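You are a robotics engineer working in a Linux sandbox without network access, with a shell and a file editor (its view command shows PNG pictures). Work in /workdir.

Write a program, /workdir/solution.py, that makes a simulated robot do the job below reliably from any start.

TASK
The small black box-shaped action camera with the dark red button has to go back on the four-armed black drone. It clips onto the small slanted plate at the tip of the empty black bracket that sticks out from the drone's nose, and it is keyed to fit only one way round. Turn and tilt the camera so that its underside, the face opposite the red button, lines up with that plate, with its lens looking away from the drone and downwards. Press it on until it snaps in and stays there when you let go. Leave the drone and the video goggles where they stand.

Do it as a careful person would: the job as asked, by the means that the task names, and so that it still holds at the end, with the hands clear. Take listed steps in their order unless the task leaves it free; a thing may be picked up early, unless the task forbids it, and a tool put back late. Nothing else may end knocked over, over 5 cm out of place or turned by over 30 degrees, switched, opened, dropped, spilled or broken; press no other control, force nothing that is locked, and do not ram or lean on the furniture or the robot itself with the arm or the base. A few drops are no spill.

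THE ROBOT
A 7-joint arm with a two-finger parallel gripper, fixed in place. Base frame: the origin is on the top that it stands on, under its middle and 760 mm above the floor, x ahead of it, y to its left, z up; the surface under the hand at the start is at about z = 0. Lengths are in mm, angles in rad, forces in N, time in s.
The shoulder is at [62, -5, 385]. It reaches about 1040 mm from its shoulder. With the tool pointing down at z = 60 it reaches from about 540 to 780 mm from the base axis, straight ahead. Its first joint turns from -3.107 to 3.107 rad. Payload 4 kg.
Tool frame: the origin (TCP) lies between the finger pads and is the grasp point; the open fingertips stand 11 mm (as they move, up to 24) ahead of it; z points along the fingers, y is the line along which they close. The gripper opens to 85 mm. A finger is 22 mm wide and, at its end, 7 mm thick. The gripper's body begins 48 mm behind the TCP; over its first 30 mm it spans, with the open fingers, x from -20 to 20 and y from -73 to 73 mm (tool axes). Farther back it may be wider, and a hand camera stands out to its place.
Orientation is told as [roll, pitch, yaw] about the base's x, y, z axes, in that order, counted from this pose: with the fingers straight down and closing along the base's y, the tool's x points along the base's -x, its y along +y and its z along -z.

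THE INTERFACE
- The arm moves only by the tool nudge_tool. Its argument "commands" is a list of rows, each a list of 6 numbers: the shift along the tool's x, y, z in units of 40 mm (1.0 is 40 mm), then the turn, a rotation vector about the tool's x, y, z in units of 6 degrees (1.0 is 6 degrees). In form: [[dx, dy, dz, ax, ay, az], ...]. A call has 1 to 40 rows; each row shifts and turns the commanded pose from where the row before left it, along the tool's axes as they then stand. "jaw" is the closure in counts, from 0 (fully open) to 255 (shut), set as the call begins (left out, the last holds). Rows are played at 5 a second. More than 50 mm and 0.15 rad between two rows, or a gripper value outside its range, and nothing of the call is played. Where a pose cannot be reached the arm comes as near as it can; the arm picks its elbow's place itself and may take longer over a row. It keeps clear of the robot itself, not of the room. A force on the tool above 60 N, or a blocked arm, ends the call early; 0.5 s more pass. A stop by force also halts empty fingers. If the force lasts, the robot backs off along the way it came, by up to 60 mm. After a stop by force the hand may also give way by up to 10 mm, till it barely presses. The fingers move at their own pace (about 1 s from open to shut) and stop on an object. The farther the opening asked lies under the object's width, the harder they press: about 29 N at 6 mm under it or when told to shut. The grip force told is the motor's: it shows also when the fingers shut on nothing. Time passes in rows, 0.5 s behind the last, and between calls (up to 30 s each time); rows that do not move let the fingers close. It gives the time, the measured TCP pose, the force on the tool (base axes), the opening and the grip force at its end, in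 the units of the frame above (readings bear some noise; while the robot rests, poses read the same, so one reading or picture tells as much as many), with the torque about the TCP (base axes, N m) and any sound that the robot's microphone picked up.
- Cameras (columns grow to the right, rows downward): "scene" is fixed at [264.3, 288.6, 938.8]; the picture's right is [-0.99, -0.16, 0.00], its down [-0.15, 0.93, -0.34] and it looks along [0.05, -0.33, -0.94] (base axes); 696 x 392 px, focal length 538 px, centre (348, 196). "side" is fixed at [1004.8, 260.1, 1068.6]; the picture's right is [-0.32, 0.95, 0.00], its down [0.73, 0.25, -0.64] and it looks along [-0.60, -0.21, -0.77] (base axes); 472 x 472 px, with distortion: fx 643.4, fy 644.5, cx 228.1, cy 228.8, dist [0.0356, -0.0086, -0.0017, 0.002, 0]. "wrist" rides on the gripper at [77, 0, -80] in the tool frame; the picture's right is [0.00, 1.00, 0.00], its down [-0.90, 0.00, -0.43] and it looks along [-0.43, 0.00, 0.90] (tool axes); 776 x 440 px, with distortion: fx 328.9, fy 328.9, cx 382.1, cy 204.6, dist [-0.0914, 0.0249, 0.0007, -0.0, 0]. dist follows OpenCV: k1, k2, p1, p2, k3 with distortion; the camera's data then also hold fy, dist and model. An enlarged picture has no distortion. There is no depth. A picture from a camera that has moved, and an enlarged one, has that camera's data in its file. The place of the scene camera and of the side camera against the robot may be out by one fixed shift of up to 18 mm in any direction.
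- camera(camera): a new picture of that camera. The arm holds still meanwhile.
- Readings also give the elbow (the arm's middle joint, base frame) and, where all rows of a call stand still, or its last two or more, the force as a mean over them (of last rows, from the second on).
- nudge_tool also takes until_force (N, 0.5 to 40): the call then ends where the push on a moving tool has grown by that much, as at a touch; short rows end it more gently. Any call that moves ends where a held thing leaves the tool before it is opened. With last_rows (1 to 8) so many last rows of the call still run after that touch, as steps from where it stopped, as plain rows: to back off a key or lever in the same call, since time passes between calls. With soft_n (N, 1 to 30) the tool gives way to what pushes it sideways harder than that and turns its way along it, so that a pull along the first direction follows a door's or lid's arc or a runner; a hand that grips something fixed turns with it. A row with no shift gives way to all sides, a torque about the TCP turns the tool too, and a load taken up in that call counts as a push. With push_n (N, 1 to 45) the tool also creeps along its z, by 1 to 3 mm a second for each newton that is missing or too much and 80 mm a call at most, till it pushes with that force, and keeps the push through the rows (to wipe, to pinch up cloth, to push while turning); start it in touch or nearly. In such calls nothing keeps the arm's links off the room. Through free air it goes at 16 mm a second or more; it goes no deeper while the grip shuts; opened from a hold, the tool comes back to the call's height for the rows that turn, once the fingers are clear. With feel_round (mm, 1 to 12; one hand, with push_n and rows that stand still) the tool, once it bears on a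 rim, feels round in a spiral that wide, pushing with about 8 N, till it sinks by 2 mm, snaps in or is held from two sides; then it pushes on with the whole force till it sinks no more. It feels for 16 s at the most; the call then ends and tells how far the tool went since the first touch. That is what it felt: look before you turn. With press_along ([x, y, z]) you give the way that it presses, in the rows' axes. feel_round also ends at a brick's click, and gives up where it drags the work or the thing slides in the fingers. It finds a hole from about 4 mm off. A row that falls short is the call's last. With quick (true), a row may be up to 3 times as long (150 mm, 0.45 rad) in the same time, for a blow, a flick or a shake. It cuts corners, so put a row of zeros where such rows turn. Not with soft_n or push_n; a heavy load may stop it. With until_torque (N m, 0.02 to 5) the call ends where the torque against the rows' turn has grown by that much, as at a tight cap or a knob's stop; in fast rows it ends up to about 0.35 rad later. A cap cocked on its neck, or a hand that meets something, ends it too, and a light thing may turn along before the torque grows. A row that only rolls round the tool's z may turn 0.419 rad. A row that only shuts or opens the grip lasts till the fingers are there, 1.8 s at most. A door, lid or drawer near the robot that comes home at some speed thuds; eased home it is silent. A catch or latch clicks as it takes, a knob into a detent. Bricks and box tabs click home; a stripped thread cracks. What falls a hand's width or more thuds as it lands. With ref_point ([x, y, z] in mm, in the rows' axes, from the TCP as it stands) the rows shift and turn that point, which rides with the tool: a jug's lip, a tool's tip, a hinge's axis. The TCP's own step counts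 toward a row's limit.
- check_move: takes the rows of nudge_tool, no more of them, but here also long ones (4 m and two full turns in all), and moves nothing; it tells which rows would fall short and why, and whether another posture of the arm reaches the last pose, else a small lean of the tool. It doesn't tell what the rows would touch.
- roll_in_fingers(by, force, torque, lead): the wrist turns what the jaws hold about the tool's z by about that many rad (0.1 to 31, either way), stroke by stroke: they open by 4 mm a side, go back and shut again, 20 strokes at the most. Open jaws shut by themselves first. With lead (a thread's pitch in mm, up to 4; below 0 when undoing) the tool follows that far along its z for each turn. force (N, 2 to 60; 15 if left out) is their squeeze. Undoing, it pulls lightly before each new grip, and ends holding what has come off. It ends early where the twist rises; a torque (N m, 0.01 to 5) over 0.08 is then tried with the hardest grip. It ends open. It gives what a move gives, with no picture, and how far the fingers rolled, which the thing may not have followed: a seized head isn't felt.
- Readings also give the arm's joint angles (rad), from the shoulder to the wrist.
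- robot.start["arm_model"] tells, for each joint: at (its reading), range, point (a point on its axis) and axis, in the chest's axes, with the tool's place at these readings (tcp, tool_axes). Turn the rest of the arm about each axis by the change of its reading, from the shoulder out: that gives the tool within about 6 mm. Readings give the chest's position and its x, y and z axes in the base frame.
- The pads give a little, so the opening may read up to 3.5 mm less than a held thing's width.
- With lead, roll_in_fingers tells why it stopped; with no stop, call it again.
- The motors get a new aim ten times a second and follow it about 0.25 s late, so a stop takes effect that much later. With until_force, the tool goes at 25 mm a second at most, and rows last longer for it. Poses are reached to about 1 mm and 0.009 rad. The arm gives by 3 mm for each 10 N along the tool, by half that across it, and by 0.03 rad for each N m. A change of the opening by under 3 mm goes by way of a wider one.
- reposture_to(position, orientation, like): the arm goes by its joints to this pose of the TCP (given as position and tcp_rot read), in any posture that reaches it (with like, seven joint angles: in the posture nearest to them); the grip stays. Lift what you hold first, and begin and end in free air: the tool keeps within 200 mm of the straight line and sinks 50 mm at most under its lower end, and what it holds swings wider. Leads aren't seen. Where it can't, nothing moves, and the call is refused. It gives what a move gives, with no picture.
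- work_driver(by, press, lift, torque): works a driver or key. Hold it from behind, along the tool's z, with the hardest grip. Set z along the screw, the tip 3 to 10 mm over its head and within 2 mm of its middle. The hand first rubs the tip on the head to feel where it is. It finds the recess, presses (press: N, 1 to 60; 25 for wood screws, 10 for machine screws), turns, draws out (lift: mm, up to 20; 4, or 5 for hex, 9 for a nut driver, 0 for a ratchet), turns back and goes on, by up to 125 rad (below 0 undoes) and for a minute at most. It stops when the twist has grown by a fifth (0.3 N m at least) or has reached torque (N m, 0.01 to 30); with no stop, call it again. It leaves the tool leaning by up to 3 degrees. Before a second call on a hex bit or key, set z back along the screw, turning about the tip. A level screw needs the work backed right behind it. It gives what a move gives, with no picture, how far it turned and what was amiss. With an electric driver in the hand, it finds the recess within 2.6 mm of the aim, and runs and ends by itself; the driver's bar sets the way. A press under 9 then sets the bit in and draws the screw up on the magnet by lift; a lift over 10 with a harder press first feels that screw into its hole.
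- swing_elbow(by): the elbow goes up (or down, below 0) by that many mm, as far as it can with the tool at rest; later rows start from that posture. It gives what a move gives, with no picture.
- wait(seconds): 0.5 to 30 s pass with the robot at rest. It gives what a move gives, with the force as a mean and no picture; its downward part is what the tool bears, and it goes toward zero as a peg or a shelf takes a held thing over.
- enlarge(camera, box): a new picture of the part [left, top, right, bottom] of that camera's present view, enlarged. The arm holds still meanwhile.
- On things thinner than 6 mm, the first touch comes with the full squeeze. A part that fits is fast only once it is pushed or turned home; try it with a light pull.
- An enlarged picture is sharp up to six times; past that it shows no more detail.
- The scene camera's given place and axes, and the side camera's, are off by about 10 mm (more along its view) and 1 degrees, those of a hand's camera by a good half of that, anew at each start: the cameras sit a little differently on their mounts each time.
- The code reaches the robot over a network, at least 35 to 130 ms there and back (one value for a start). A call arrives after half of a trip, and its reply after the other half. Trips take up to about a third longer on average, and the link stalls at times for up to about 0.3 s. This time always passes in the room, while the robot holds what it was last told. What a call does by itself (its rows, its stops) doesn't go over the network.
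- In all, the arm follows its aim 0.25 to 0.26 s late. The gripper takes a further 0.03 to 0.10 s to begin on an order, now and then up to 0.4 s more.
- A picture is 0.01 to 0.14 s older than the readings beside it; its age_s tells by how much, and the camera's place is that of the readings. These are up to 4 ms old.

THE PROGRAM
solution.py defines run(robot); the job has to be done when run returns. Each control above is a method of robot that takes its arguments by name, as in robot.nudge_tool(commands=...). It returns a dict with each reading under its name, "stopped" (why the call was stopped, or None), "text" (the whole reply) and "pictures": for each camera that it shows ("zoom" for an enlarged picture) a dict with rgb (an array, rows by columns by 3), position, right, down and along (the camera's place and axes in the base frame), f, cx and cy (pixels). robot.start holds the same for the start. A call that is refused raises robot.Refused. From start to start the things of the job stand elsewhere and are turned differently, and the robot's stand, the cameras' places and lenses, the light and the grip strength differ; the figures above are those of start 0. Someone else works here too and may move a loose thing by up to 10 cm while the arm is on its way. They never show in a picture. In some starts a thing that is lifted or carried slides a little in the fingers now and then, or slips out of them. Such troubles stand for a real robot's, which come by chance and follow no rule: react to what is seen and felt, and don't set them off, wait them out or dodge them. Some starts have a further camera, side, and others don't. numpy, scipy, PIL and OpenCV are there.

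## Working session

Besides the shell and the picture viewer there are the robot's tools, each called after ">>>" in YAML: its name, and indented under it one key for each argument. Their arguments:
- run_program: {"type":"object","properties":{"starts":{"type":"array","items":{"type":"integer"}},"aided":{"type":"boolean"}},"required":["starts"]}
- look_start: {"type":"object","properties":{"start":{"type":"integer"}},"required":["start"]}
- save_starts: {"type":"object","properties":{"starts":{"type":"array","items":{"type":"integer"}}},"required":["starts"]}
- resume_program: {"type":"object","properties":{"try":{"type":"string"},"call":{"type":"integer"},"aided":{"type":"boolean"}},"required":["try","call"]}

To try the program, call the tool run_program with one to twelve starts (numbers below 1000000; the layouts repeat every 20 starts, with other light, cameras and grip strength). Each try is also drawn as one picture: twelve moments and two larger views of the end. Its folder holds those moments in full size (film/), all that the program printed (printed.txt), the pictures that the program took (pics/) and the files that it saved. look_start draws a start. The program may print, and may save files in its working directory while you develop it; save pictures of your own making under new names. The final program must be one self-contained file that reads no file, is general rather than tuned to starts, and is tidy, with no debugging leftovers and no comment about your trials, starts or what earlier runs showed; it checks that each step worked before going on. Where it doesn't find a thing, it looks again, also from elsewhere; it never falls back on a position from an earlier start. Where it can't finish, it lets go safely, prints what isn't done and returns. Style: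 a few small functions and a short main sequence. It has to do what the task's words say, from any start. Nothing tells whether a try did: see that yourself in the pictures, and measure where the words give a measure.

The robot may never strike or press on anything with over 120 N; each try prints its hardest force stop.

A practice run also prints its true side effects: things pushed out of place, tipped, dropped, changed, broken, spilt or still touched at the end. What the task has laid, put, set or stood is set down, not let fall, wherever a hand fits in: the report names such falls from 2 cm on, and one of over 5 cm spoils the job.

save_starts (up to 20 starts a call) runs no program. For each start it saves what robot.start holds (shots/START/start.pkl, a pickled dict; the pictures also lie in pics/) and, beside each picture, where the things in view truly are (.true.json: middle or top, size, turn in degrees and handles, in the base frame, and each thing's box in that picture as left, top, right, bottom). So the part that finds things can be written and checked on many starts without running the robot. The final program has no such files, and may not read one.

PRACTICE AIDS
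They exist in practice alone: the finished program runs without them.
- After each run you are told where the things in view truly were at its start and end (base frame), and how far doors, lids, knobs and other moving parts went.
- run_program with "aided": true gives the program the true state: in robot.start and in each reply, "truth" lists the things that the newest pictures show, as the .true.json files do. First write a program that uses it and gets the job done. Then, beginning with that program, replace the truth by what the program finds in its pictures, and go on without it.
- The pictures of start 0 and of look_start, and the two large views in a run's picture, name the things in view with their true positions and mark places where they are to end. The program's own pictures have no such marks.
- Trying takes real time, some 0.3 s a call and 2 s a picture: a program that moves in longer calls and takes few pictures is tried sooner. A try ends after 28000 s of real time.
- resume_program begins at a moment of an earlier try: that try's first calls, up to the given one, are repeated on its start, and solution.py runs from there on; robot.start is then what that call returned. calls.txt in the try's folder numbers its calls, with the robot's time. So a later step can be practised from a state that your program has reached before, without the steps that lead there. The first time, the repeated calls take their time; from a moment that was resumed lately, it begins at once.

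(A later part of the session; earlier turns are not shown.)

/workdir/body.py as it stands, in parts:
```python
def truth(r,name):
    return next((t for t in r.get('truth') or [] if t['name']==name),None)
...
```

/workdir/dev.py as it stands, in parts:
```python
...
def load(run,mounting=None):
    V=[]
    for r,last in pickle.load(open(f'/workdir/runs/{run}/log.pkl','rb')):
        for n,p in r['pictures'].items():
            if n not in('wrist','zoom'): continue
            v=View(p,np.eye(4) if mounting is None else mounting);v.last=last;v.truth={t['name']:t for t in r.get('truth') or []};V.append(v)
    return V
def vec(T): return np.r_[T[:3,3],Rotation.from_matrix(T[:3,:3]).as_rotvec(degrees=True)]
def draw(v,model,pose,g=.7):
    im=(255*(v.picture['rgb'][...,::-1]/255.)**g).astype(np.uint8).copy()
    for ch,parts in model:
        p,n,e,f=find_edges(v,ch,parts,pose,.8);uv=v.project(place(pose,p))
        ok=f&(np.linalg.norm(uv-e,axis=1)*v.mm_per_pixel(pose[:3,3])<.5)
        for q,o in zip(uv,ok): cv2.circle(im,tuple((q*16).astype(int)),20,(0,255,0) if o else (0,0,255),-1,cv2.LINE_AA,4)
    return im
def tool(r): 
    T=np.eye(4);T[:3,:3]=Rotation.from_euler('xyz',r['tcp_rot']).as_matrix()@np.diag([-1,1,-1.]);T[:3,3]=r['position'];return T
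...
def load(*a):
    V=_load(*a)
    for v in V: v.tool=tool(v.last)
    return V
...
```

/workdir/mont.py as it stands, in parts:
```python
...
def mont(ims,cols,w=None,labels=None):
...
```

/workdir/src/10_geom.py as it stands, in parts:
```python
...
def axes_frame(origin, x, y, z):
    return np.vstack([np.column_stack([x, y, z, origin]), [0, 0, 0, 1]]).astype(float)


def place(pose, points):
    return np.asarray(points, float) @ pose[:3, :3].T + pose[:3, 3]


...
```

View /workdir/view/a.png

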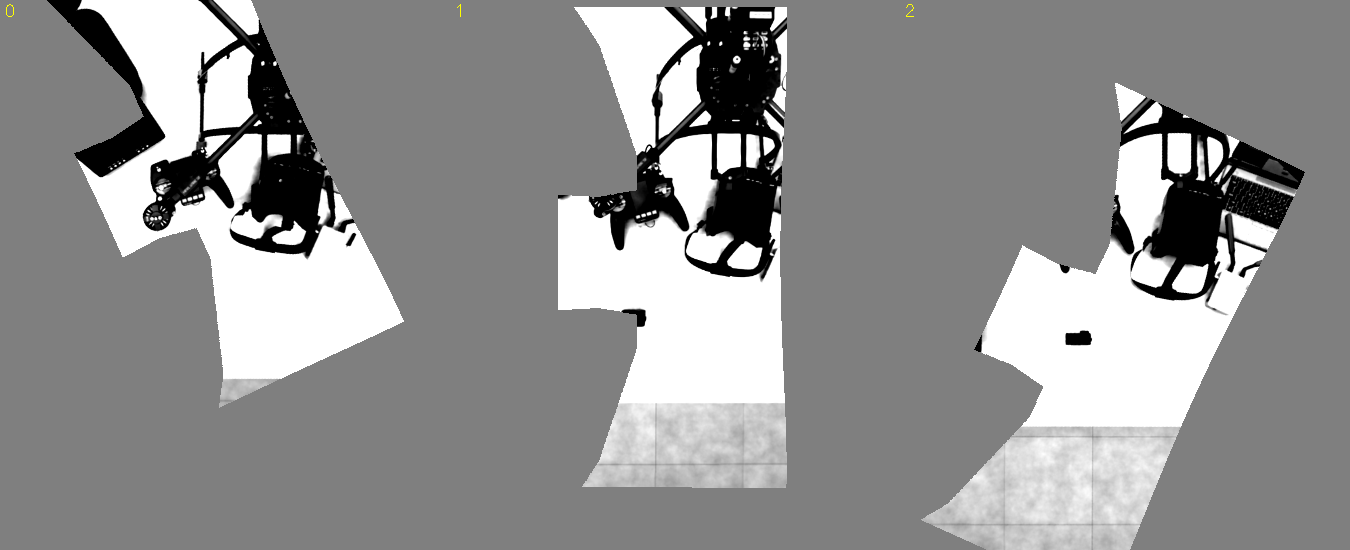

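```bash
cd /workdir && ls && for f in src/*.py; do echo "=== $f"; cat $f; done
```

```text
008_start0.npy
008_start4.npy
008_start8.npy
H.pkl
ba.py
body.py
dev.py
h1.npy
lib.py
m1.py
m2.py
mont.py
pics
runs
shape.py
shots
solution.py
src
start0
t1.py
t2.py
t3.py
t4.py
tab.py
view
vw.py
=== src/10_geom.py
import copy
import itertools

import cv2
import numpy as np
from scipy import ndimage
from scipy.spatial.transform import Rotation


# ---------------------------------------------------------------- frames and shapes

def frame(shift=(0, 0, 0), turn=(0, 0, 0)):
    """The 4 x 4 pose with this origin (mm) and rotation vector (degrees)."""
    pose = np.eye(4)
    pose[:3, :3] = Rotation.from_rotvec(turn, degrees=True).as_matrix()
    pose[:3, 3] = shift
    return pose


def axes_frame(origin, x, y, z):
    return np.vstack([np.column_stack([x, y, z, origin]), [0, 0, 0, 1]]).astype(float)


def place(pose, points):
    return np.asarray(points, float) @ pose[:3, :3].T + pose[:3, 3]


def gap(a, b):
    """Distance (mm) and angle (degrees) between two poses."""
    turn = Rotation.from_matrix(a[:3, :3].T @ b[:3, :3])
    return np.linalg.norm(a[:3, 3] - b[:3, 3]), np.degrees(turn.magnitude())


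def bearing(vector):
    return np.degrees(np.arctan2(vector[1], vector[0]))


def block(xs, ys, zs, radius=0.0):
    """Corners of a box whose edges along y are rounded."""
    arc = np.linspace(0, np.pi / 2, 7 if radius else 1)
    return np.array([(x - sx * radius * (1 - np.cos(a)), y, z - sz * radius * (1 - np.sin(a)))
                     for x, sx in zip(xs, (-1, 1)) for z, sz in zip(zs, (-1, 1))
                     for y in ys for a in arc])


def rod(x, ys, z, radius):
    """Corners of a cylinder along y."""
    return block((x - radius, x + radius), ys, (z - radius, z + radius), radius)

=== src/20_model.py

EDGE_CONTRAST = 0.04

# The action camera. Origin: middle of the underside; z to the red button, -y along the lens.
BODY = np.vstack([block((-33, 33), (-14.3, 14.3), (0, 44), 8),
                  block((-32, 32), (-15.5, 15.5), (1, 43), 7)])
LENS = rod(16, (-21.5, -15), 25.1, 11.6)
HATCH = block((-8.7, 24.5), (-4.5, 11.1), (43, 46.1))
POWER_KEY = block((32, 35.5), (-3.1, 6.1), (17.8, 28.8))
BUTTON = block((-26.8, -13.2), (-3.9, 6.7), (45, 46.3))
CAMERA = [("light", [BODY, LENS, HATCH, POWER_KEY, BUTTON]), ("unred", [BUTTON])]

# The drone's bracket. Origin: middle of the plate's face; y out of the drone's nose, z up.
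PLATE = block((-10.7, 10.7), (-4.1, 0), (-10.7, 10.7), 0.8)
YOKE = [block((-6.8, 6.8), (-30.6, -4.1), (-1.5, 5.1)), block((-11.7, 11.7), (-40.7, -30.6), (-1, 8.4))]
for side in (-1, 1):
    YOKE += [rod(28.9 * side, (-53.4, -37.5), 2.8, 7.2), rod(28.9 * side, (-120, -53.4), 2.8, 5.3),
             np.array([(x * side, y, z) for z in (-0.9, 8.4)
                       for x, y in ((11.7, -31.1), (9.7, -40.7), (23.3, -37.8), (23.3, -47.8))])]
SCREW = rod(0, (9.4, 9.5), 35.6, 2.6)[:, [0, 2, 1]] * (1, -1, 1)
BRACKET = [("light", [PLATE, *YOKE]), ("dark", [SCREW])]
PLATE_HEIGHT = 144.5

# The open gripper as the hand camera sees it, in the tool frame.
GRIPPER = [np.vstack([block((-15, 15), (38 * s, 58 * s), (0, 16)), block((-24, 24), (30 * s, 80 * s), (-55, -25))])
           for s in (-1, 1)] + [block((-24, 24), (-60, 60), (-60, -44))]
=== src/30_view.py

# ---------------------------------------------------------------- pictures

class View:
    """A picture of the hand camera, with the pose it was taken from."""

    def __init__(self, picture, mounting):
        self.picture = picture
        self.told = axes_frame(*(picture[k] for k in ("position", "right", "down", "along")))
        self.mounting = mounting        # the camera's true pose, counted from the told one
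        self.rgb = cv2.GaussianBlur(picture["rgb"].astype(np.float32), (0, 0), 0.8)
        self.grey = self.rgb.mean(2)
        white = np.median(self.rgb[self.grey >= np.percentile(self.grey, 85)], axis=0)
        red, green, blue = np.moveaxis(self.rgb / white, 2, 0)
        self.light = self.grey / white.mean()
        self.dark = -self.light
        self.unred = -2 * (red - green) / (red + green + blue + 0.1)

    @property
    def pose(self):
        return self.told @ self.mounting

    def project(self, points, pose=None):
        local = place(np.linalg.inv(self.pose if pose is None else pose), points)
        flat = local[..., :2] / np.maximum(local[..., 2:], 1)
        k1, k2 = self.picture.get("dist", (0, 0))[:2]
        r2 = (flat ** 2).sum(-1, keepdims=True)
        centre = self.picture["cx"], self.picture["cy"]
        return flat * (1 + k1 * r2 + k2 * r2 ** 2) * self.picture["f"] + centre

    def mm_per_pixel(self, point):
        return max(place(np.linalg.inv(self.pose), point)[2], 1) / self.picture["f"]


def sample(image, pixels):
    """The image at these (column, row) places; NaN outside it."""
    return ndimage.map_coordinates(image, [pixels[..., 1], pixels[..., 0]], order=1, cval=np.nan)


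def outline(view, parts, pose):
    """Points on the silhouette of convex parts, and the outward normals in the picture."""
    spacing = 1.0 / view.mm_per_pixel(pose[:3, 3])
    hulls, rims = [], []
    for part in parts:
        pixels = view.project(place(pose, part))
        ring = cv2.convexHull(pixels.astype(np.float32), returnPoints=False).ravel()
        hulls.append(pixels[ring].astype(np.float32))
        ring = np.append(ring, ring[0])
        sides = np.diff(pixels[ring], axis=0)
        lengths = np.linalg.norm(sides, axis=1) + 1e-9
        ends = np.r_[0, np.cumsum(lengths)]
        at = np.linspace(0, ends[-1], int(np.clip(ends[-1] / spacing, 4, 400)), endpoint=False)
        side = np.searchsorted(ends, at, "right") - 1
        points = np.column_stack([np.interp(at, ends, part[ring, k]) for k in range(3)])
        rims.append((points, (sides / lengths[:, None])[side, ::-1] * (1, -1)))
    kept = []
    for own, (points, normals) in zip(hulls, rims):
        beside = view.project(place(pose, points)) + normals * spacing
        free = [all(hull is own or cv2.pointPolygonTest(hull, tuple(p), False) < 0 for hull in hulls)
                for p in beside]
        kept.append(np.hstack([points, normals])[free])
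    return np.hsplit(np.vstack(kept), [3])


def find_edges(view, channel, parts, pose, reach):
    """Match the silhouette to rising edges of a channel within `reach` mm of it."""
    points, normals = outline(view, parts, pose)
    scale = view.mm_per_pixel(pose[:3, 3])
    pixels = view.project(place(pose, points))
    steps = np.arange(-int(reach / scale) - 3, int(reach / scale) + 4)
    profile = sample(getattr(view, channel), pixels[:, None] + steps[:, None] * normals[:, None])
    rise = np.nan_to_num(profile[:, 2:] - profile[:, :-2])
    peak = 1 + (rise * np.exp(-0.5 * (steps[1:-1] * scale / reach) ** 2))[:, 1:-1].argmax(1)
    before, top, after = (rise[np.arange(len(rise)), peak + k] for k in (-1, 0, 1))
    shift = steps[1 + peak] + np.clip((after - before) / (2 * (2 * top - before - after) + 1e-9), -1, 1)
    found = top > EDGE_CONTRAST
    return points, normals, pixels + shift[:, None] * normals, found


def fit(views, model, pose, slack, reach, mounting_slack=(0, 0)):
    """Move `pose` till the model's silhouettes lie on the pictures' edges.

    `slack` tells how far the pose may be off along and about its own axes, `mounting_slack`
    the same for the hand camera's mounting, which is then refined too. Returns the pose,
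    the mounting and, for each view and layer of the model, the share of matched outline.
    """
    sigma = np.r_[slack, np.repeat(mounting_slack, 3)].astype(float)
    free = np.flatnonzero(sigma)
    start, mounting, x = pose, views[0].mounting, np.zeros(len(free))

    def unpack(x):
        full = np.zeros(12)
        full[free] = x * sigma[free]
        return start @ frame(full[:3], full[3:6]), mounting @ frame(full[6:9], full[9:])

    def misses(x):
        pose, hand = unpack(x)
        return [((view.project(place(pose, points), view.told @ hand) - edges) * normals).sum(1)
                * view.mm_per_pixel(start[:3, 3]) + 1e3 * ~found
                for view, (points, normals, edges, found) in matches]

    for width in np.repeat(np.geomspace(reach, 0.8, 5), 2):
        pose, hand = unpack(x)
        moved = [copy.copy(view) for view in views]
        for view in moved:
            view.mounting = hand
        matches = [(view, find_edges(view, channel, parts, pose, width))
                   for view in moved for channel, parts in model]
        for _ in range(2):
            miss = np.concatenate(misses(x))
            slope = np.column_stack([np.concatenate(misses(x + 1e-3 * e)) - miss
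                                     for e in np.eye(len(x))]) * 1e3
            weighted = slope.T / (1 + (2.5 * miss / width) ** 2) ** 2
            x = x - np.linalg.solve(weighted @ slope + np.eye(len(x)), weighted @ miss + x)
    shares = [np.mean(np.abs(miss) < 0.5) for miss in misses(x)]
    return *unpack(x), np.reshape(shares, (len(views), -1))

=== src/40_spot.py

def floor_plan(view, height):
    """The picture laid onto a level plane: 0 for dark, 1 for light, NaN where it isn't seen."""
    shade = np.clip((view.light - 0.3) / 0.3, 0, 1)
    for part in GRIPPER:
        hull = cv2.convexHull(view.project(place(view.tool, part), view.told).astype(np.int32))
        cv2.fillConvexPoly(shade, hull, np.nan)
    x, y = np.meshgrid(PLAN, PLAN)
    return sample(shade, view.project(np.stack([x, y, np.full_like(x, height)], -1)))


def spot(views, inside, outside, height, yaws, count):
    """The likeliest places of a dark shape on lighter ground, best first, as (score, pose)."""
    plans = np.array([floor_plan(view, height) for view in views])
    seen = np.isfinite(plans).sum(0)
    plan = np.where(seen, np.nansum(plans, 0) / np.maximum(seen, 1), 0.3).astype(np.float32)
    kernel = (outside / outside.sum() - 1.5 * inside / inside.sum()).astype(np.float32)
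    middle = (len(kernel) // 2,) * 2
    scores = np.array([cv2.filter2D(plan, -1, cv2.warpAffine(
        kernel, cv2.getRotationMatrix2D(middle, -yaw, 1), kernel.shape)) for yaw in yaws])
    best = scores.max(0)
    peaks = np.argwhere(best == ndimage.maximum_filter(best, 15))
    peaks = peaks[np.argsort(-best[tuple(peaks.T)])[:count]]
    return [(best[i, j], frame((PLAN[j], PLAN[i], height), (0, 0, yaws[scores[:, i, j].argmax()])))
            for i, j in peaks]


def spot_camera(views):
    radius = CELL * np.hypot(*np.mgrid[-30:31, -30:31])
    return spot(views, radius < 15, (radius > 46) & (radius < 60), 22, [0], 5)


def spot_bracket(views):
    inside = np.zeros((131, 131), np.uint8)
    for part in (PLATE, *YOKE):
        cv2.fillConvexPoly(inside, cv2.convexHull(np.int32(16 * (part[:, :2] / CELL + 65))), 1, shift=4)
    away, deep = (ndimage.distance_transform_edt(inside == k) for k in (0, 1))
    outside = (away > 1) & (away < 5)
    outside[:8] = False
    return spot(views, deep > 1, outside, PLATE_HEIGHT + 3, np.arange(0, 360, 4.0), 5)

CELL=2.0
PLAN=np.arange(-900,900,CELL)
```

```bash
cd /workdir && for f in lib.py body.py dev.py mont.py vw.py t4.py t3.py; do echo "=== $f"; cat $f; done; ls runs
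```

```text
=== lib.py
import numpy as np, pickle, cv2
from scipy.spatial.transform import Rotation as Rot
DOWN=np.diag([-1.,1,-1])
def unit(v): v=np.asarray(v,float); return v/np.linalg.norm(v)
def rpy(r,p,y): return Rot.from_euler('xyz',[r,p,y],degrees=True).as_matrix()@DOWN
def pose(r): return np.array(r['position'],float), Rot.from_euler('xyz',r['tcp_rot']).as_matrix()@DOWN
def rotv(v): return Rot.from_rotvec(v).as_matrix()
def rows(p0,R0,p1,R1,step=40,turn=0.14,j7=0):
    ax=np.cross(R0[:,2],R1[:,2]); s=np.linalg.norm(ax)
    swing=ax/s*np.arctan2(s,R0[:,2]@R1[:,2]) if s>1e-9 else np.zeros(3)
    T=(rotv(swing)@R0).T@R1
    tw=np.arctan2(T[1,0],T[0,0])
    daz=np.arctan2(p1[1],p1[0])-np.arctan2(p0[1],p0[0])
    if abs(tw)>0.5: tw=min((tw,tw-2*np.pi,tw+2*np.pi),key=lambda t:abs(j7-t-daz))
    n=max(1,int(np.ceil(max(np.linalg.norm(p1-p0)/step,np.hypot(np.linalg.norm(swing),tw)/turn))))
    out=[];R=R0
    for i in range(1,n+1):
        Q=rotv(swing*i/n)@R0@rotv([0,0,tw*i/n])
        out.append([*(R.T@(p1-p0)/n/40),*(Rot.from_matrix(R.T@Q).as_rotvec(degrees=True)/6)])
        R=Q
    return [[float(x) for x in r] for r in out]
class Arm:
    def __init__(s,robot):
        s.r=robot; s.last=robot.start; s.log=[]; s.p,s.R=pose(s.last)
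    def go(s,p,R,step=40,turn=.14,**kw):
        p=np.array(p,float)
        rs=rows(s.p,s.R,p,R,step,turn,s.last['joint angles'][6]); s.p,s.R=p,R
        for i in range(0,len(rs),40):
            s.last=s.r.nudge_tool(commands=rs[i:i+40],**kw)
        q,Q=pose(s.last)
        if s.last['stopped']: s.p,s.R=q,Q
        if s.last['stopped'] or np.linalg.norm(q-p)>4: print('go',p.round(1),'err',(q-p).round(1),np.degrees(Rot.from_matrix(Q@R.T).as_rotvec()).round(2),s.last['stopped'],s.last['joint angles'],s.last['wrist_force'],list(s.last.get('pictures',{})))
        return s.last
    def pic(s,cam='wrist'):
        r=s.r.camera(camera=cam); s.log.append((r,s.last)); return r
    def zoom(s,box,cam='wrist'):
        r=s.r.enlarge(camera=cam,box=box); s.log.append((r,s.last)); return r
    def save(s,name='log.pkl'):
        pickle.dump(s.log,open(name,'wb'))
def look_pose(target,R,d,off=(0,0,0)):
    along=R@np.array([-.43,0,.903])
    return np.array(target)-d*along-R@np.array([77,0,-80.])+np.array(off)
def show(r,tag=''):
    extra=[l for l in r['text'].split('\n') if l.split(':')[0] not in ('time','position','tcp_rot','wrist_force','wrist_torque','grip_width','grip_force','joint angles','elbow','chest position','chest axes',"joints allow a turn about the tool's z of")]
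    print(tag,r.get('time'),r.get('position'),r.get('tcp_rot'),'F',r.get('wrist_force'),'T',r.get('wrist_torque'),'w',r.get('grip_width'),r.get('grip_force'),r['stopped'],extra)
    for t in r.get('truth') or []:
        if t['name']=='action camera' or (t['name'].startswith('camera') and abs(t.get('now',0))>.05): print('     ',t['name'],t['centre'],t.get('yaw'),t.get('tilt'),t.get('now'))
class Eye:
    def __init__(s,a):
        s.a=a; w=a.r.start['pictures']['wrist']; p,R=pose(a.r.start)
        s.t=R.T@(w['position']-p); s.Q=R.T@np.array([w['right'],w['down'],w['along']]).T; s.w=w
        s.lean=np.degrees(np.arctan2(-s.Q[0,2],s.Q[2,2]))
    def aim(s,target,az,dep,d):
        R=rpy(0,dep-90+s.lean,az)
        s.a.go(np.array(target)-d*R@s.Q[:,2]-R@s.t,R); s.a.still()
    def zoom(s,target,half):
        p,R=pose(s.a.last);X=(R@s.Q).T@(np.array(target)-p-R@s.t);w=s.w
        u,v=w['cx']+w['f']*X[0]/X[2],w['cy']+w['f']*X[1]/X[2];r=w['f']*half/X[2]
        return s.a.zoom([int(max(0,u-r*776/440)),int(max(0,v-r)),int(min(776,u+r*776/440)),int(min(440,v+r))])
def _still(s,n=2,**kw):
    s.last=s.r.nudge_tool(commands=[[0.]*6]*n,**kw); return s.last
Arm.still=_still
=== body.py
def truth(r,name):
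    return next((t for t in r.get('truth') or [] if t['name']==name),None)
def run(robot):
    a=Arm(robot); e=Eye(a)
    M=np.array(truth(robot.start,'camera tilt mount')['centre'])+[.2,4,0]
    a.go([*a.p[:2],420],a.R)
    C=None
    for az in (-25,0,25):
        e.aim([420*np.cos(np.radians(az)),420*np.sin(np.radians(az)),0],az+180,90,520)
        r=a.pic(); C=truth(r,'action camera') or C
    c=np.array(C['centre']);az=np.degrees(np.arctan2(c[1],c[0]))+180
    for da,dep,d in((0,90,380),(-75,60,400),(75,60,400),(20,65,200)):
        e.aim(c,az+da,dep,d); r=e.zoom(c,60); C=truth(r,'action camera') or C; c=np.array(C['centre'])
    a.go([*a.p[:2],330],a.R)
    for az,dep,d in((180,80,270),(-120,50,250),(-90,22,220)):
        e.aim(M+[0,-25,0],az,dep,d); e.zoom(M+[0,-25,0],55)
    a.go([450,120,300],rpy(0,0,-90))
    for k in range(3):
        R=rpy(0,0,C['yaw']);Y=Rot.from_euler('z',C['yaw'],degrees=True).as_matrix();g=np.array(C['centre'])+Y@[-12,3.3,0];g[2]=33
        a.go(g+[0,0,75],R,jaw=60); a.still(); r=e.zoom(C['centre'],55); D=truth(r,'action camera') or C
        if np.linalg.norm(np.subtract(D['centre'],C['centre']))<2: break
        print('moved',C,D); C=D
    a.go(g,R,step=20); a.still(); a.pic()
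    def hand(tag):
        a.still(); p,R=pose(a.last); r=e.zoom(p+R@[-5,0,3],42); t=truth(r,'action camera')
        print(tag,a.last['time'],a.last['grip_width'],a.last['grip_force'],t and (R.T@(t['centre']-p)).round(1),t and (t['yaw'],t['tilt']),a.last['joint angles'])
    a.still(4,jaw=255); hand('shut')
    a.go(g+[0,0,60],R); hand('lift')
    Rf=np.array([[1,0,0],[0,0,-1],[0,1,0.]])
    a.go([M[0]-80,150,170],rpy(0,0,180)); hand('turned')
    a.go(M+[-10,110,75],rotv([-np.radians(30),0,0])@Rf if 0 else rotv([np.radians(30),0,0])@Rf); hand('oblique'); a.pic(); e.zoom(M+[0,-25,0],55)
    a.go(M+[12,33+25,0],Rf,step=25); hand('standoff'); a.pic()
    a.save()
    r=robot.nudge_tool(commands=[[0,0,2/40,0,0,0]]*16,until_force=8); a.last=r; show(r)
    a.still(4,jaw=110)
    r=robot.nudge_tool(commands=[[0,0,-.25,0,0,0]]*8)
=== dev.py
import glob,pickle,numpy as np,cv2,time
np.set_printoptions(precision=2,suppress=True,linewidth=170)
for f in sorted(glob.glob('/workdir/src/*.py')): exec(compile(open(f).read(),f,'exec'))
from mont import mont
def load(run,mounting=None):
    V=[]
    for r,last in pickle.load(open(f'/workdir/runs/{run}/log.pkl','rb')):
        for n,p in r['pictures'].items():
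            if n not in('wrist','zoom'): continue
            v=View(p,np.eye(4) if mounting is None else mounting);v.last=last;v.truth={t['name']:t for t in r.get('truth') or []};V.append(v)
    return V
def vec(T): return np.r_[T[:3,3],Rotation.from_matrix(T[:3,:3]).as_rotvec(degrees=True)]
def draw(v,model,pose,g=.7):
    im=(255*(v.picture['rgb'][...,::-1]/255.)**g).astype(np.uint8).copy()
    for ch,parts in model:
        p,n,e,f=find_edges(v,ch,parts,pose,.8);uv=v.project(place(pose,p))
        ok=f&(np.linalg.norm(uv-e,axis=1)*v.mm_per_pixel(pose[:3,3])<.5)
        for q,o in zip(uv,ok): cv2.circle(im,tuple((q*16).astype(int)),20,(0,255,0) if o else (0,0,255),-1,cv2.LINE_AA,4)
    return im
def tool(r): 
    T=np.eye(4);T[:3,:3]=Rotation.from_euler('xyz',r['tcp_rot']).as_matrix()@np.diag([-1,1,-1.]);T[:3,3]=r['position'];return T
_load=load
def load(*a):
    V=_load(*a)
    for v in V: v.tool=tool(v.last)
    return V
def startview(s):
    d=pickle.load(open(f'/workdir/shots/{s}/start.pkl','rb'));v=View(d['pictures']['wrist'],np.eye(4));v.tool=tool(d);return v
=== mont.py
import sys,cv2,numpy as np
def mont(ims,cols,w=None,labels=None):
    out=[]
    H=max(i.shape[0] for i in ims);W=max(i.shape[1] for i in ims)
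    for k,i in enumerate(ims):
        c=np.zeros((H,W,3),np.uint8);c[:i.shape[0],:i.shape[1]]=i if i.ndim==3 else i[...,None]
        if w: c=cv2.resize(c,(w,int(H*w/W)),interpolation=cv2.INTER_AREA)
        cv2.putText(c,str(labels[k] if labels else k),(4,16),0,.55,(0,255,255),1)
        out.append(c)
    while len(out)%cols: out.append(out[0]*0)
    return np.vstack([np.hstack(out[i:i+cols]) for i in range(0,len(out),cols)])
if __name__=='__main__':
    o,cols,w=sys.argv[1],int(sys.argv[2]),int(sys.argv[3])
    cv2.imwrite(o,mont([cv2.imread(f) for f in sys.argv[4:]],cols,w))
=== vw.py
import sys,cv2,numpy as np
from mont import mont
def br(im,g=0.55): return (255*(im/255.)**g).astype(np.uint8)
def crop(f,box,s=3,g=.55):
    im=cv2.imread(f) if isinstance(f,str) else f
    x0,y0,x1,y1=box
    c=cv2.resize(br(im[y0:y1,x0:x1],g),None,fx=s,fy=s,interpolation=cv2.INTER_CUBIC)
    for x in range((x0+19)//20*20,x1,20):
        X=int((x-x0+.5)*s); cv2.line(c,(X,0),(X,8),(0,255,0),1); cv2.putText(c,str(x),(X-12,20),0,.35,(0,255,0),1)
    for y in range((y0+19)//20*20,y1,20):
        Y=int((y-y0+.5)*s); cv2.line(c,(0,Y),(8,Y),(0,255,0),1); cv2.putText(c,str(y),(10,Y+4),0,.35,(0,255,0),1)
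    return c
=== t4.py
from dev import *
def sh(L): return ' '.join(f'{s:.2f}({T[0,3]:.0f},{T[1,3]:.0f},{bearing(T[:,0]):.0f})' for s,T in L[:4])
for run in('008_start0','008_start4','008_start8'):
    V=load(run)
    for W in (V[:3],V[:1],V[1:2],V[2:3]):
        t=time.time();print(run,len(W),sh(spot_camera(W)),'|',sh(spot_bracket(W)),round(time.time()-t,1))
for s in (0,3,6,9,10,13,15,16,17):
    print(s,sh(spot_bracket([startview(s)])))
cv2.imwrite('view/a.png',mont([np.uint8(np.nan_to_num(floor_plan(v,147),nan=.5)[200:750,450:900]*255) for v in V[:3]],3))
=== t3.py
from shape import *
def build(pw,pt,pz0,pz1,nw,nz0,nz1,yw,y0,y1,yz0,yz1,sx,sr,sy0,sy1,tr,tz,ax,ay0,ay1,az0,az1,cy,cz,cr):
    parts=[block((-pw,pw),(-pt,0),(pz0,pz1),.8),block((-nw,nw),(y0,-pt),(nz0,nz1)),block((-yw,yw),(y1,y0),(yz0,yz1))]
    for s in(-1,1):
        parts+=[rod(s*sx,(sy1,sy0),tz,sr),rod(s*sx,(-125,sy1),tz,tr),
          np.array([(s*x,y,z) for x,y in((yw,y0-.5),(yw-2,y1),(ax,ay0),(ax,ay1)) for z in(az0,az1)])]
    a=np.linspace(0,2*np.pi,16,endpoint=False)
    return [('light',parts),('dark',[np.c_[cr*np.cos(a),cy+cr*np.sin(a),cz+0*a]])]
View.dark=property(lambda s:-s.light)
P=dict(pw=10.8,pt=4.5,pz0=-10.8,pz1=10.8,nw=6.7,nz0=-4,nz1=5,yw=11,y0=-30,y1=-41,yz0=-4,yz1=8.5,sx=27.5,sr=6.8,sy0=-38,sy1=-55,tr=5,tz=2,ax=24,ay0=-37,ay1=-49,az0=-3.5,az1=8,cy=-35.3,cz=9.3,cr=2.8)
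H=pickle.load(open('H.pkl','rb'));sets=[]
for run,h in zip(('008_start0','008_start4','008_start8'),H):
    V=load(run,h);c=np.array(V[8].truth['camera tilt mount']['centre'])
    sets.append(dict(views=V[7:10]+V[17:18],T=frame([c[0]+.2,-106,144.7]),H=h))
sets.append(dict(views=load('003_start1',H[3])[13::2],T=frame([557.2,-106,144.7]),H=H[3]))
for S in sets:
    S['T'],_,s=fit(S['views'],build(**P),S['T'],[3,3,3,0,0,0],3);print(vec(S['T']),s.T)
P=refine(build,P,sets,[3,3,3,0,0,0],reaches=(2.5,1.5,1,.7),hs=(2,.3),fixed=('pz0',))
S=sets[2]
for v in S['views']: v.mounting=S['H']
cv2.imwrite('view/a.png',mont([draw(v,build(**P),S['T']) for v in S['views']],2))
002_start1
003_start1
004_start1
005_start1
005_start2
006_start1
007_start1
008_start0
008_start4
008_start8
```

```bash
cd /workdir && python -c "
from dev import *
V=load('008_start0')
cv2.imwrite('view/a.png',mont([v.picture['rgb'][...,::-1] for v in V],4,388))
d=pickle.load(open('shots/0/start.pkl','rb'));print(d.keys());print(d['text']); print({k:(v if k!='rgb' else v.shape) for k,v in d['pictures']['wrist'].items()})
print(d['arm_model'])
"; cat start0/pics/000_scene.json | head -30
```

```text
dict_keys(['stopped', 'text', 'time', 'position', 'tcp_rot', 'wrist_force', 'wrist_torque', 'grip_width', 'grip_force', 'joint angles', 'elbow', 'chest position', 'chest axes', 'pictures', 'arm_model'])
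time: 0.0
position: [540.0, -103.3, 292.3]
tcp_rot: [0.0, -0.002, 0.0]
wrist_force: [-0.2, -0.2, 0.9]
wrist_torque: [-0.04, 0.02, -0.03]
grip_width: 85.2
grip_force: 0.2
joint angles: [0.316, 0.644, 0.885, 1.548, -0.522, 1.199, -2.478]
elbow: [305.0, 71.2, 718.2]
chest position: [-0.1, 0.2, 384.7]
chest axes: [[1.0, 0.0, 0.0], [0.0, 1.0, 0.0], [0.0, 0.0, 1.0]]
{'position': array([ 463.7, -102.9,  372.1]), 'right': array([ 0.,  1., -0.]), 'down': array([0.9 , 0.  , 0.43]), 'along': array([ 0.43, -0.  , -0.9 ]), 'f': 328.9, 'cx': 382.1, 'cy': 204.6, 'fy': 328.9, 'dist': array([-0.09,  0.02,  0.  , -0.  ,  0.  ]), 'model': 'radial', 'age_s': 0.087, 'rgb': (440, 776, 3)}
{'at': [0.3159, 0.64333, 0.88558, 1.54846, -0.52203, 1.19887, -2.47767], 'range': [[-3.05433, 3.05433], [-2.19911, 2.19911], [-3.05433, 3.05433], [0.03491, 2.53073], [-3.05433, 3.05433], [-2.04204, 2.04204], [-3.05433, 3.05433]], 'point': [[60.0, 0.0, -128.3], [61.7, -5.1, 0.0], [183.6, 28.0, 168.4], [306.1, 72.3, 333.7], [461.6, -42.3, 255.4], [539.5, -103.1, 217.0], [539.9, -103.0, 49.6]], 'axis': [[0.0, 0.0, 1.0], [-0.3107, 0.9505, 0.0], [-0.5702, -0.1864, -0.8001], [0.3922, 0.7939, -0.4645], [-0.7343, 0.5744, 0.3617], [0.6163, 0.7875, 0.0005], [-0.0017, 0.0007, 1.0]], 'slides': [False, False, False, False, False, False, False], 'tcp': [540.2, -103.1, -92.5], 'tool_axes': [[-1.0, 0.0, -0.0017], [0.0, 1.0, -0.0007], [0.0017, -0.0007, -1.0]]}
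{"position": [264.3, 288.6, 938.8], "right": [-0.9868, -0.1618, 0.0], "down": [-0.1523, 0.9288, -0.3378], "along": [0.0546, -0.3334, -0.9412], "f": 538.5, "cx": 348.0, "cy": 196.0, "age_s": 0.087}
```

View /workdir/view/a.png

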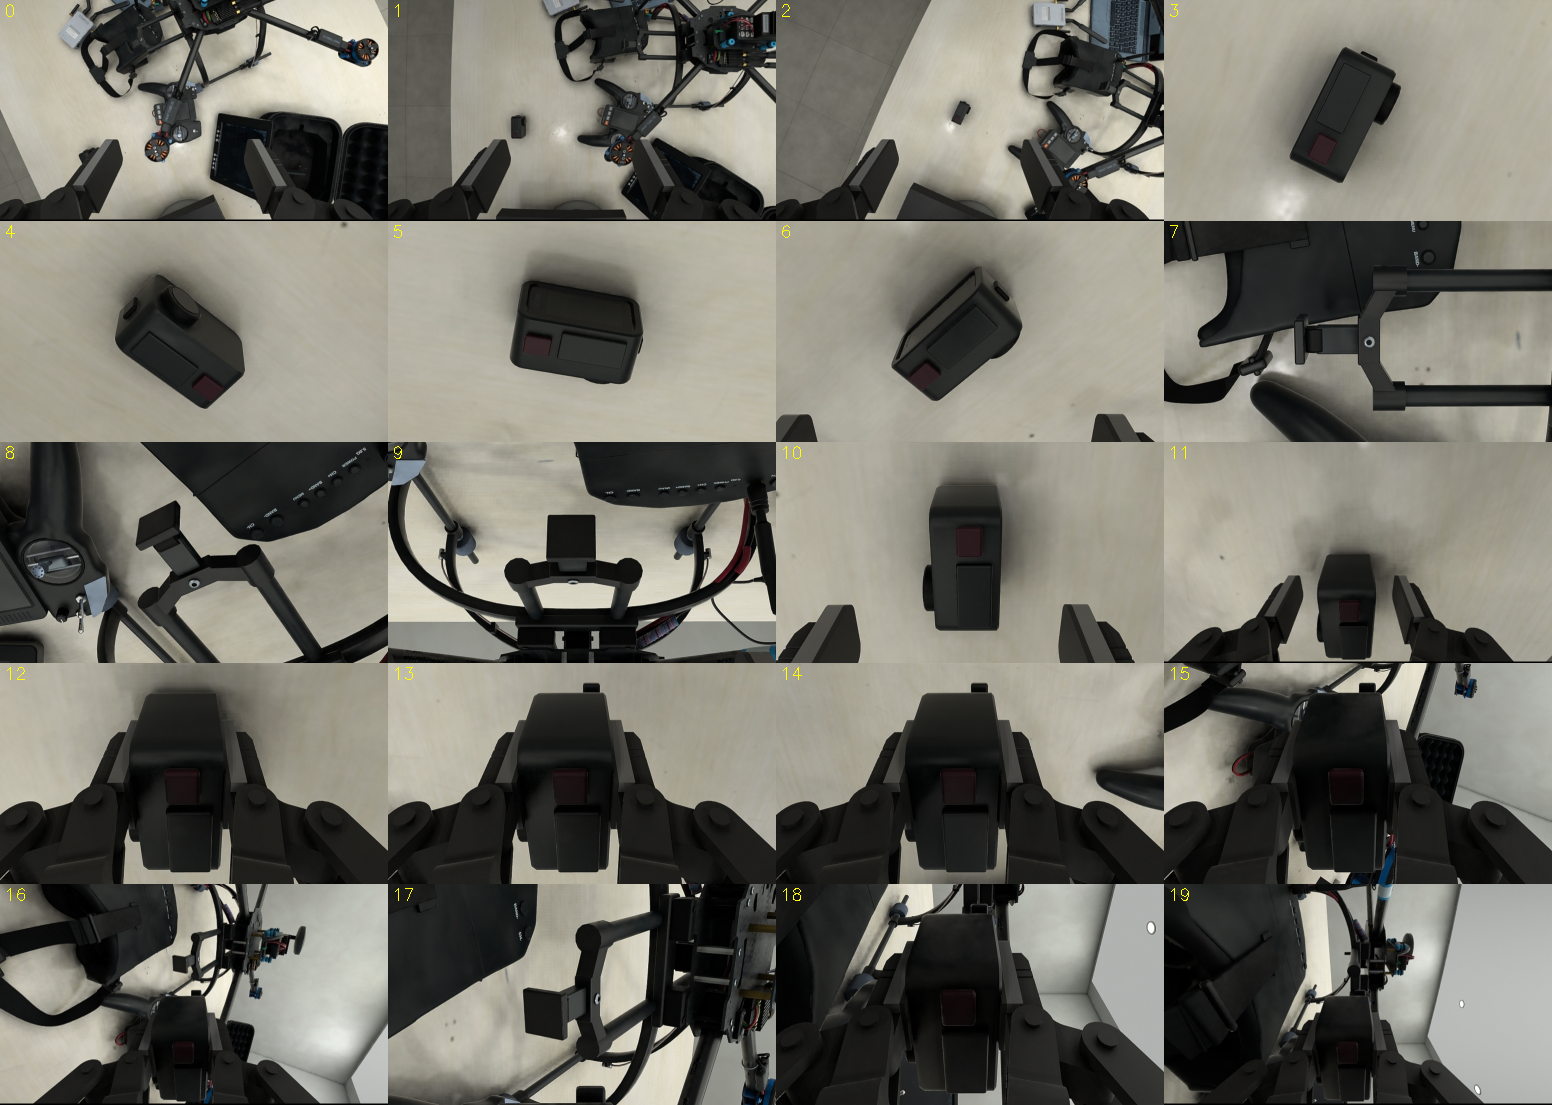

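View /workdir/start0/pics/000_scene.png

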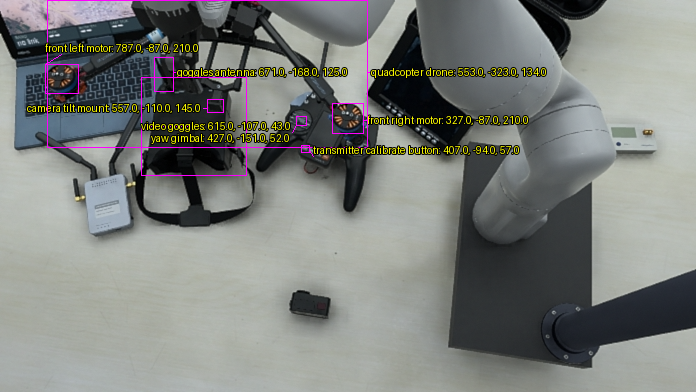

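```bash
cd /workdir && cat > t5.py <<'E'
from dev import *
H=pickle.load(open('H.pkl','rb'))
GRASP=axes_frame((-12,0,33),(-1,0,0),(0,1,0),(0,0,-1))
ims=[]
for run,h in zip(('008_start0','008_start4','008_start8'),H):
    V=load(run,h)
    print(run,vec(h),vec(np.linalg.inv(V[12].tool)@V[12].told),vec(np.linalg.inv(V[11].tool)@V[11].told))
    for k in (12,13,14,15,18):
        v=V[k];T0=v.tool@np.linalg.inv(GRASP)
        t=time.time();T,_,s=fit([v],CAMERA,T0,[6,.7,6,.5,10,.5],4)
        tr=v.truth.get('action camera')
        print(k,vec(np.linalg.inv(T0)@T),s.ravel(),'bbox',place(T,(1.25,-3,23.1)),tr and (tr['centre'],tr['yaw'],tr['tilt']),round(time.time()-t,2))
        if k in(13,15,18): ims.append(draw(v,CAMERA,T,.5))
cv2.imwrite('view/a.png',mont(ims,3,500))
E
python t5.py
```

```text
008_start0 [ 6.1  -1.72  4.75  0.24 -0.16  0.15] [ 76.44   0.31 -79.97 -19.82 -19.93  88.43] [ 76.54   0.05 -79.97 -19.88 -19.84  88.47]
12 [ 1.23  0.07 -0.29 -0.3  -0.59  0.1 ] [0.68 0.91] bbox [351.92 174.75  22.88] ([350.0, 175.0, 23.0], 0.0, 0) 0.13
13 [ 0.67  0.18 -0.18 -0.15 -0.29  0.  ] [0.69 0.9 ] bbox [352.91 174.69  83.03] ([351.0, 174.0, 83.0], 0.0, 0) 0.12
14 [ 0.38 -0.05  0.11 -0.22 -0.62  0.03] [0.76 0.88] bbox [464.74 153.3  159.21] ([466.0, 153.0, 159.0], -180.0, 0) 0.12
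15 [-0.03 -0.04  0.16 -0.15 -0.48  0.14] [0.49 0.69] bbox [534.35  -4.13 211.11] ([535.0, -4.0, 211.0], 180.0, 60) 0.12
18 [ 1.    0.09 -0.07 -0.2  -1.    0.3 ] [0.51 0.71] bbox [557.92 -59.41 139.95] ([559.0, -59.0, 140.0], 180.0, 90) 0.19
008_start4 [-2.48 -2.71  3.22 -0.14  0.27  0.08] [ 76.56   0.2  -79.83 -20.06 -19.89  88.37] [ 76.56   0.2  -79.83 -20.06 -19.89  88.38]
12 [-3.33 -0.43 -2.02  0.1  -2.71 -0.04] [0.32 0.44] bbox [301.95 176.48  27.35] ([300.0, 177.0, 23.0], 1.0, 0) 0.12
13 [-6.47 -0.1  -4.88 -0.05  1.93  0.24] [0.71 0.46] bbox [299.46 176.21  84.37] ([299.0, 176.0, 83.0], 1.0, 0) 0.12
14 [-9.89 -0.36 -1.56  0.01 13.03  0.22] [0.31 0.12] bbox [422.46 153.52 162.47] ([424.0, 153.0, 159.0], -179.0, 0) 0.11
15 [-0.08 -0.13  0.68  0.07 -0.91  0.05] [0.13 0.13] bbox [489.08  -2.33 218.65] ([495.0, -9.0, 215.0], -180.0, 60) 0.12
18 [-10.05  -0.7   -2.46   0.12  14.86   0.12] [0.4  0.11] bbox [513.57 -62.71 147.28] ([516.0, -65.0, 148.0], -180.0, 90) 0.11
008_start8 [-1.11 -0.64  3.56  0.15  0.11  0.18] [ 77.1   -0.41 -79.7  -19.92 -19.95  88.32] [ 77.1   -0.41 -79.7  -19.93 -19.94  88.33]
12 [ 0.95 -0.47 -0.06 -0.11 -0.55  0.13] [0.63 0.84] bbox [351.68 174.52  23.07] ([350.0, 175.0, 23.0], 0.0, 0) 0.12
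13 [ 0.32 -0.52  0.64  0.12 -0.26  0.06] [0.69 0.82] bbox [351.14 174.89  81.52] ([350.0, 175.0, 81.0], 0.0, 0) 0.12
14 [ 0.71  0.67 -0.84 -0.14  2.1  -0.07] [0.72 0.97] bbox [461.94 152.19 157.35] ([464.0, 153.0, 157.0], -180.0, 3) 0.12
15 [ 0.4   0.24 -1.2  -0.08  2.39  0.07] [0.52 0.71] bbox [533.54  -5.7  211.02] ([535.0, -5.0, 211.0], -178.0, 60) 0.12
18 [ 1.88 -0.42 -2.27  0.16  1.71 -0.16] [0.52 0.5 ] bbox [553.51 -61.24 140.95] ([557.0, -60.0, 141.0], -178.0, 90) 0.13
```

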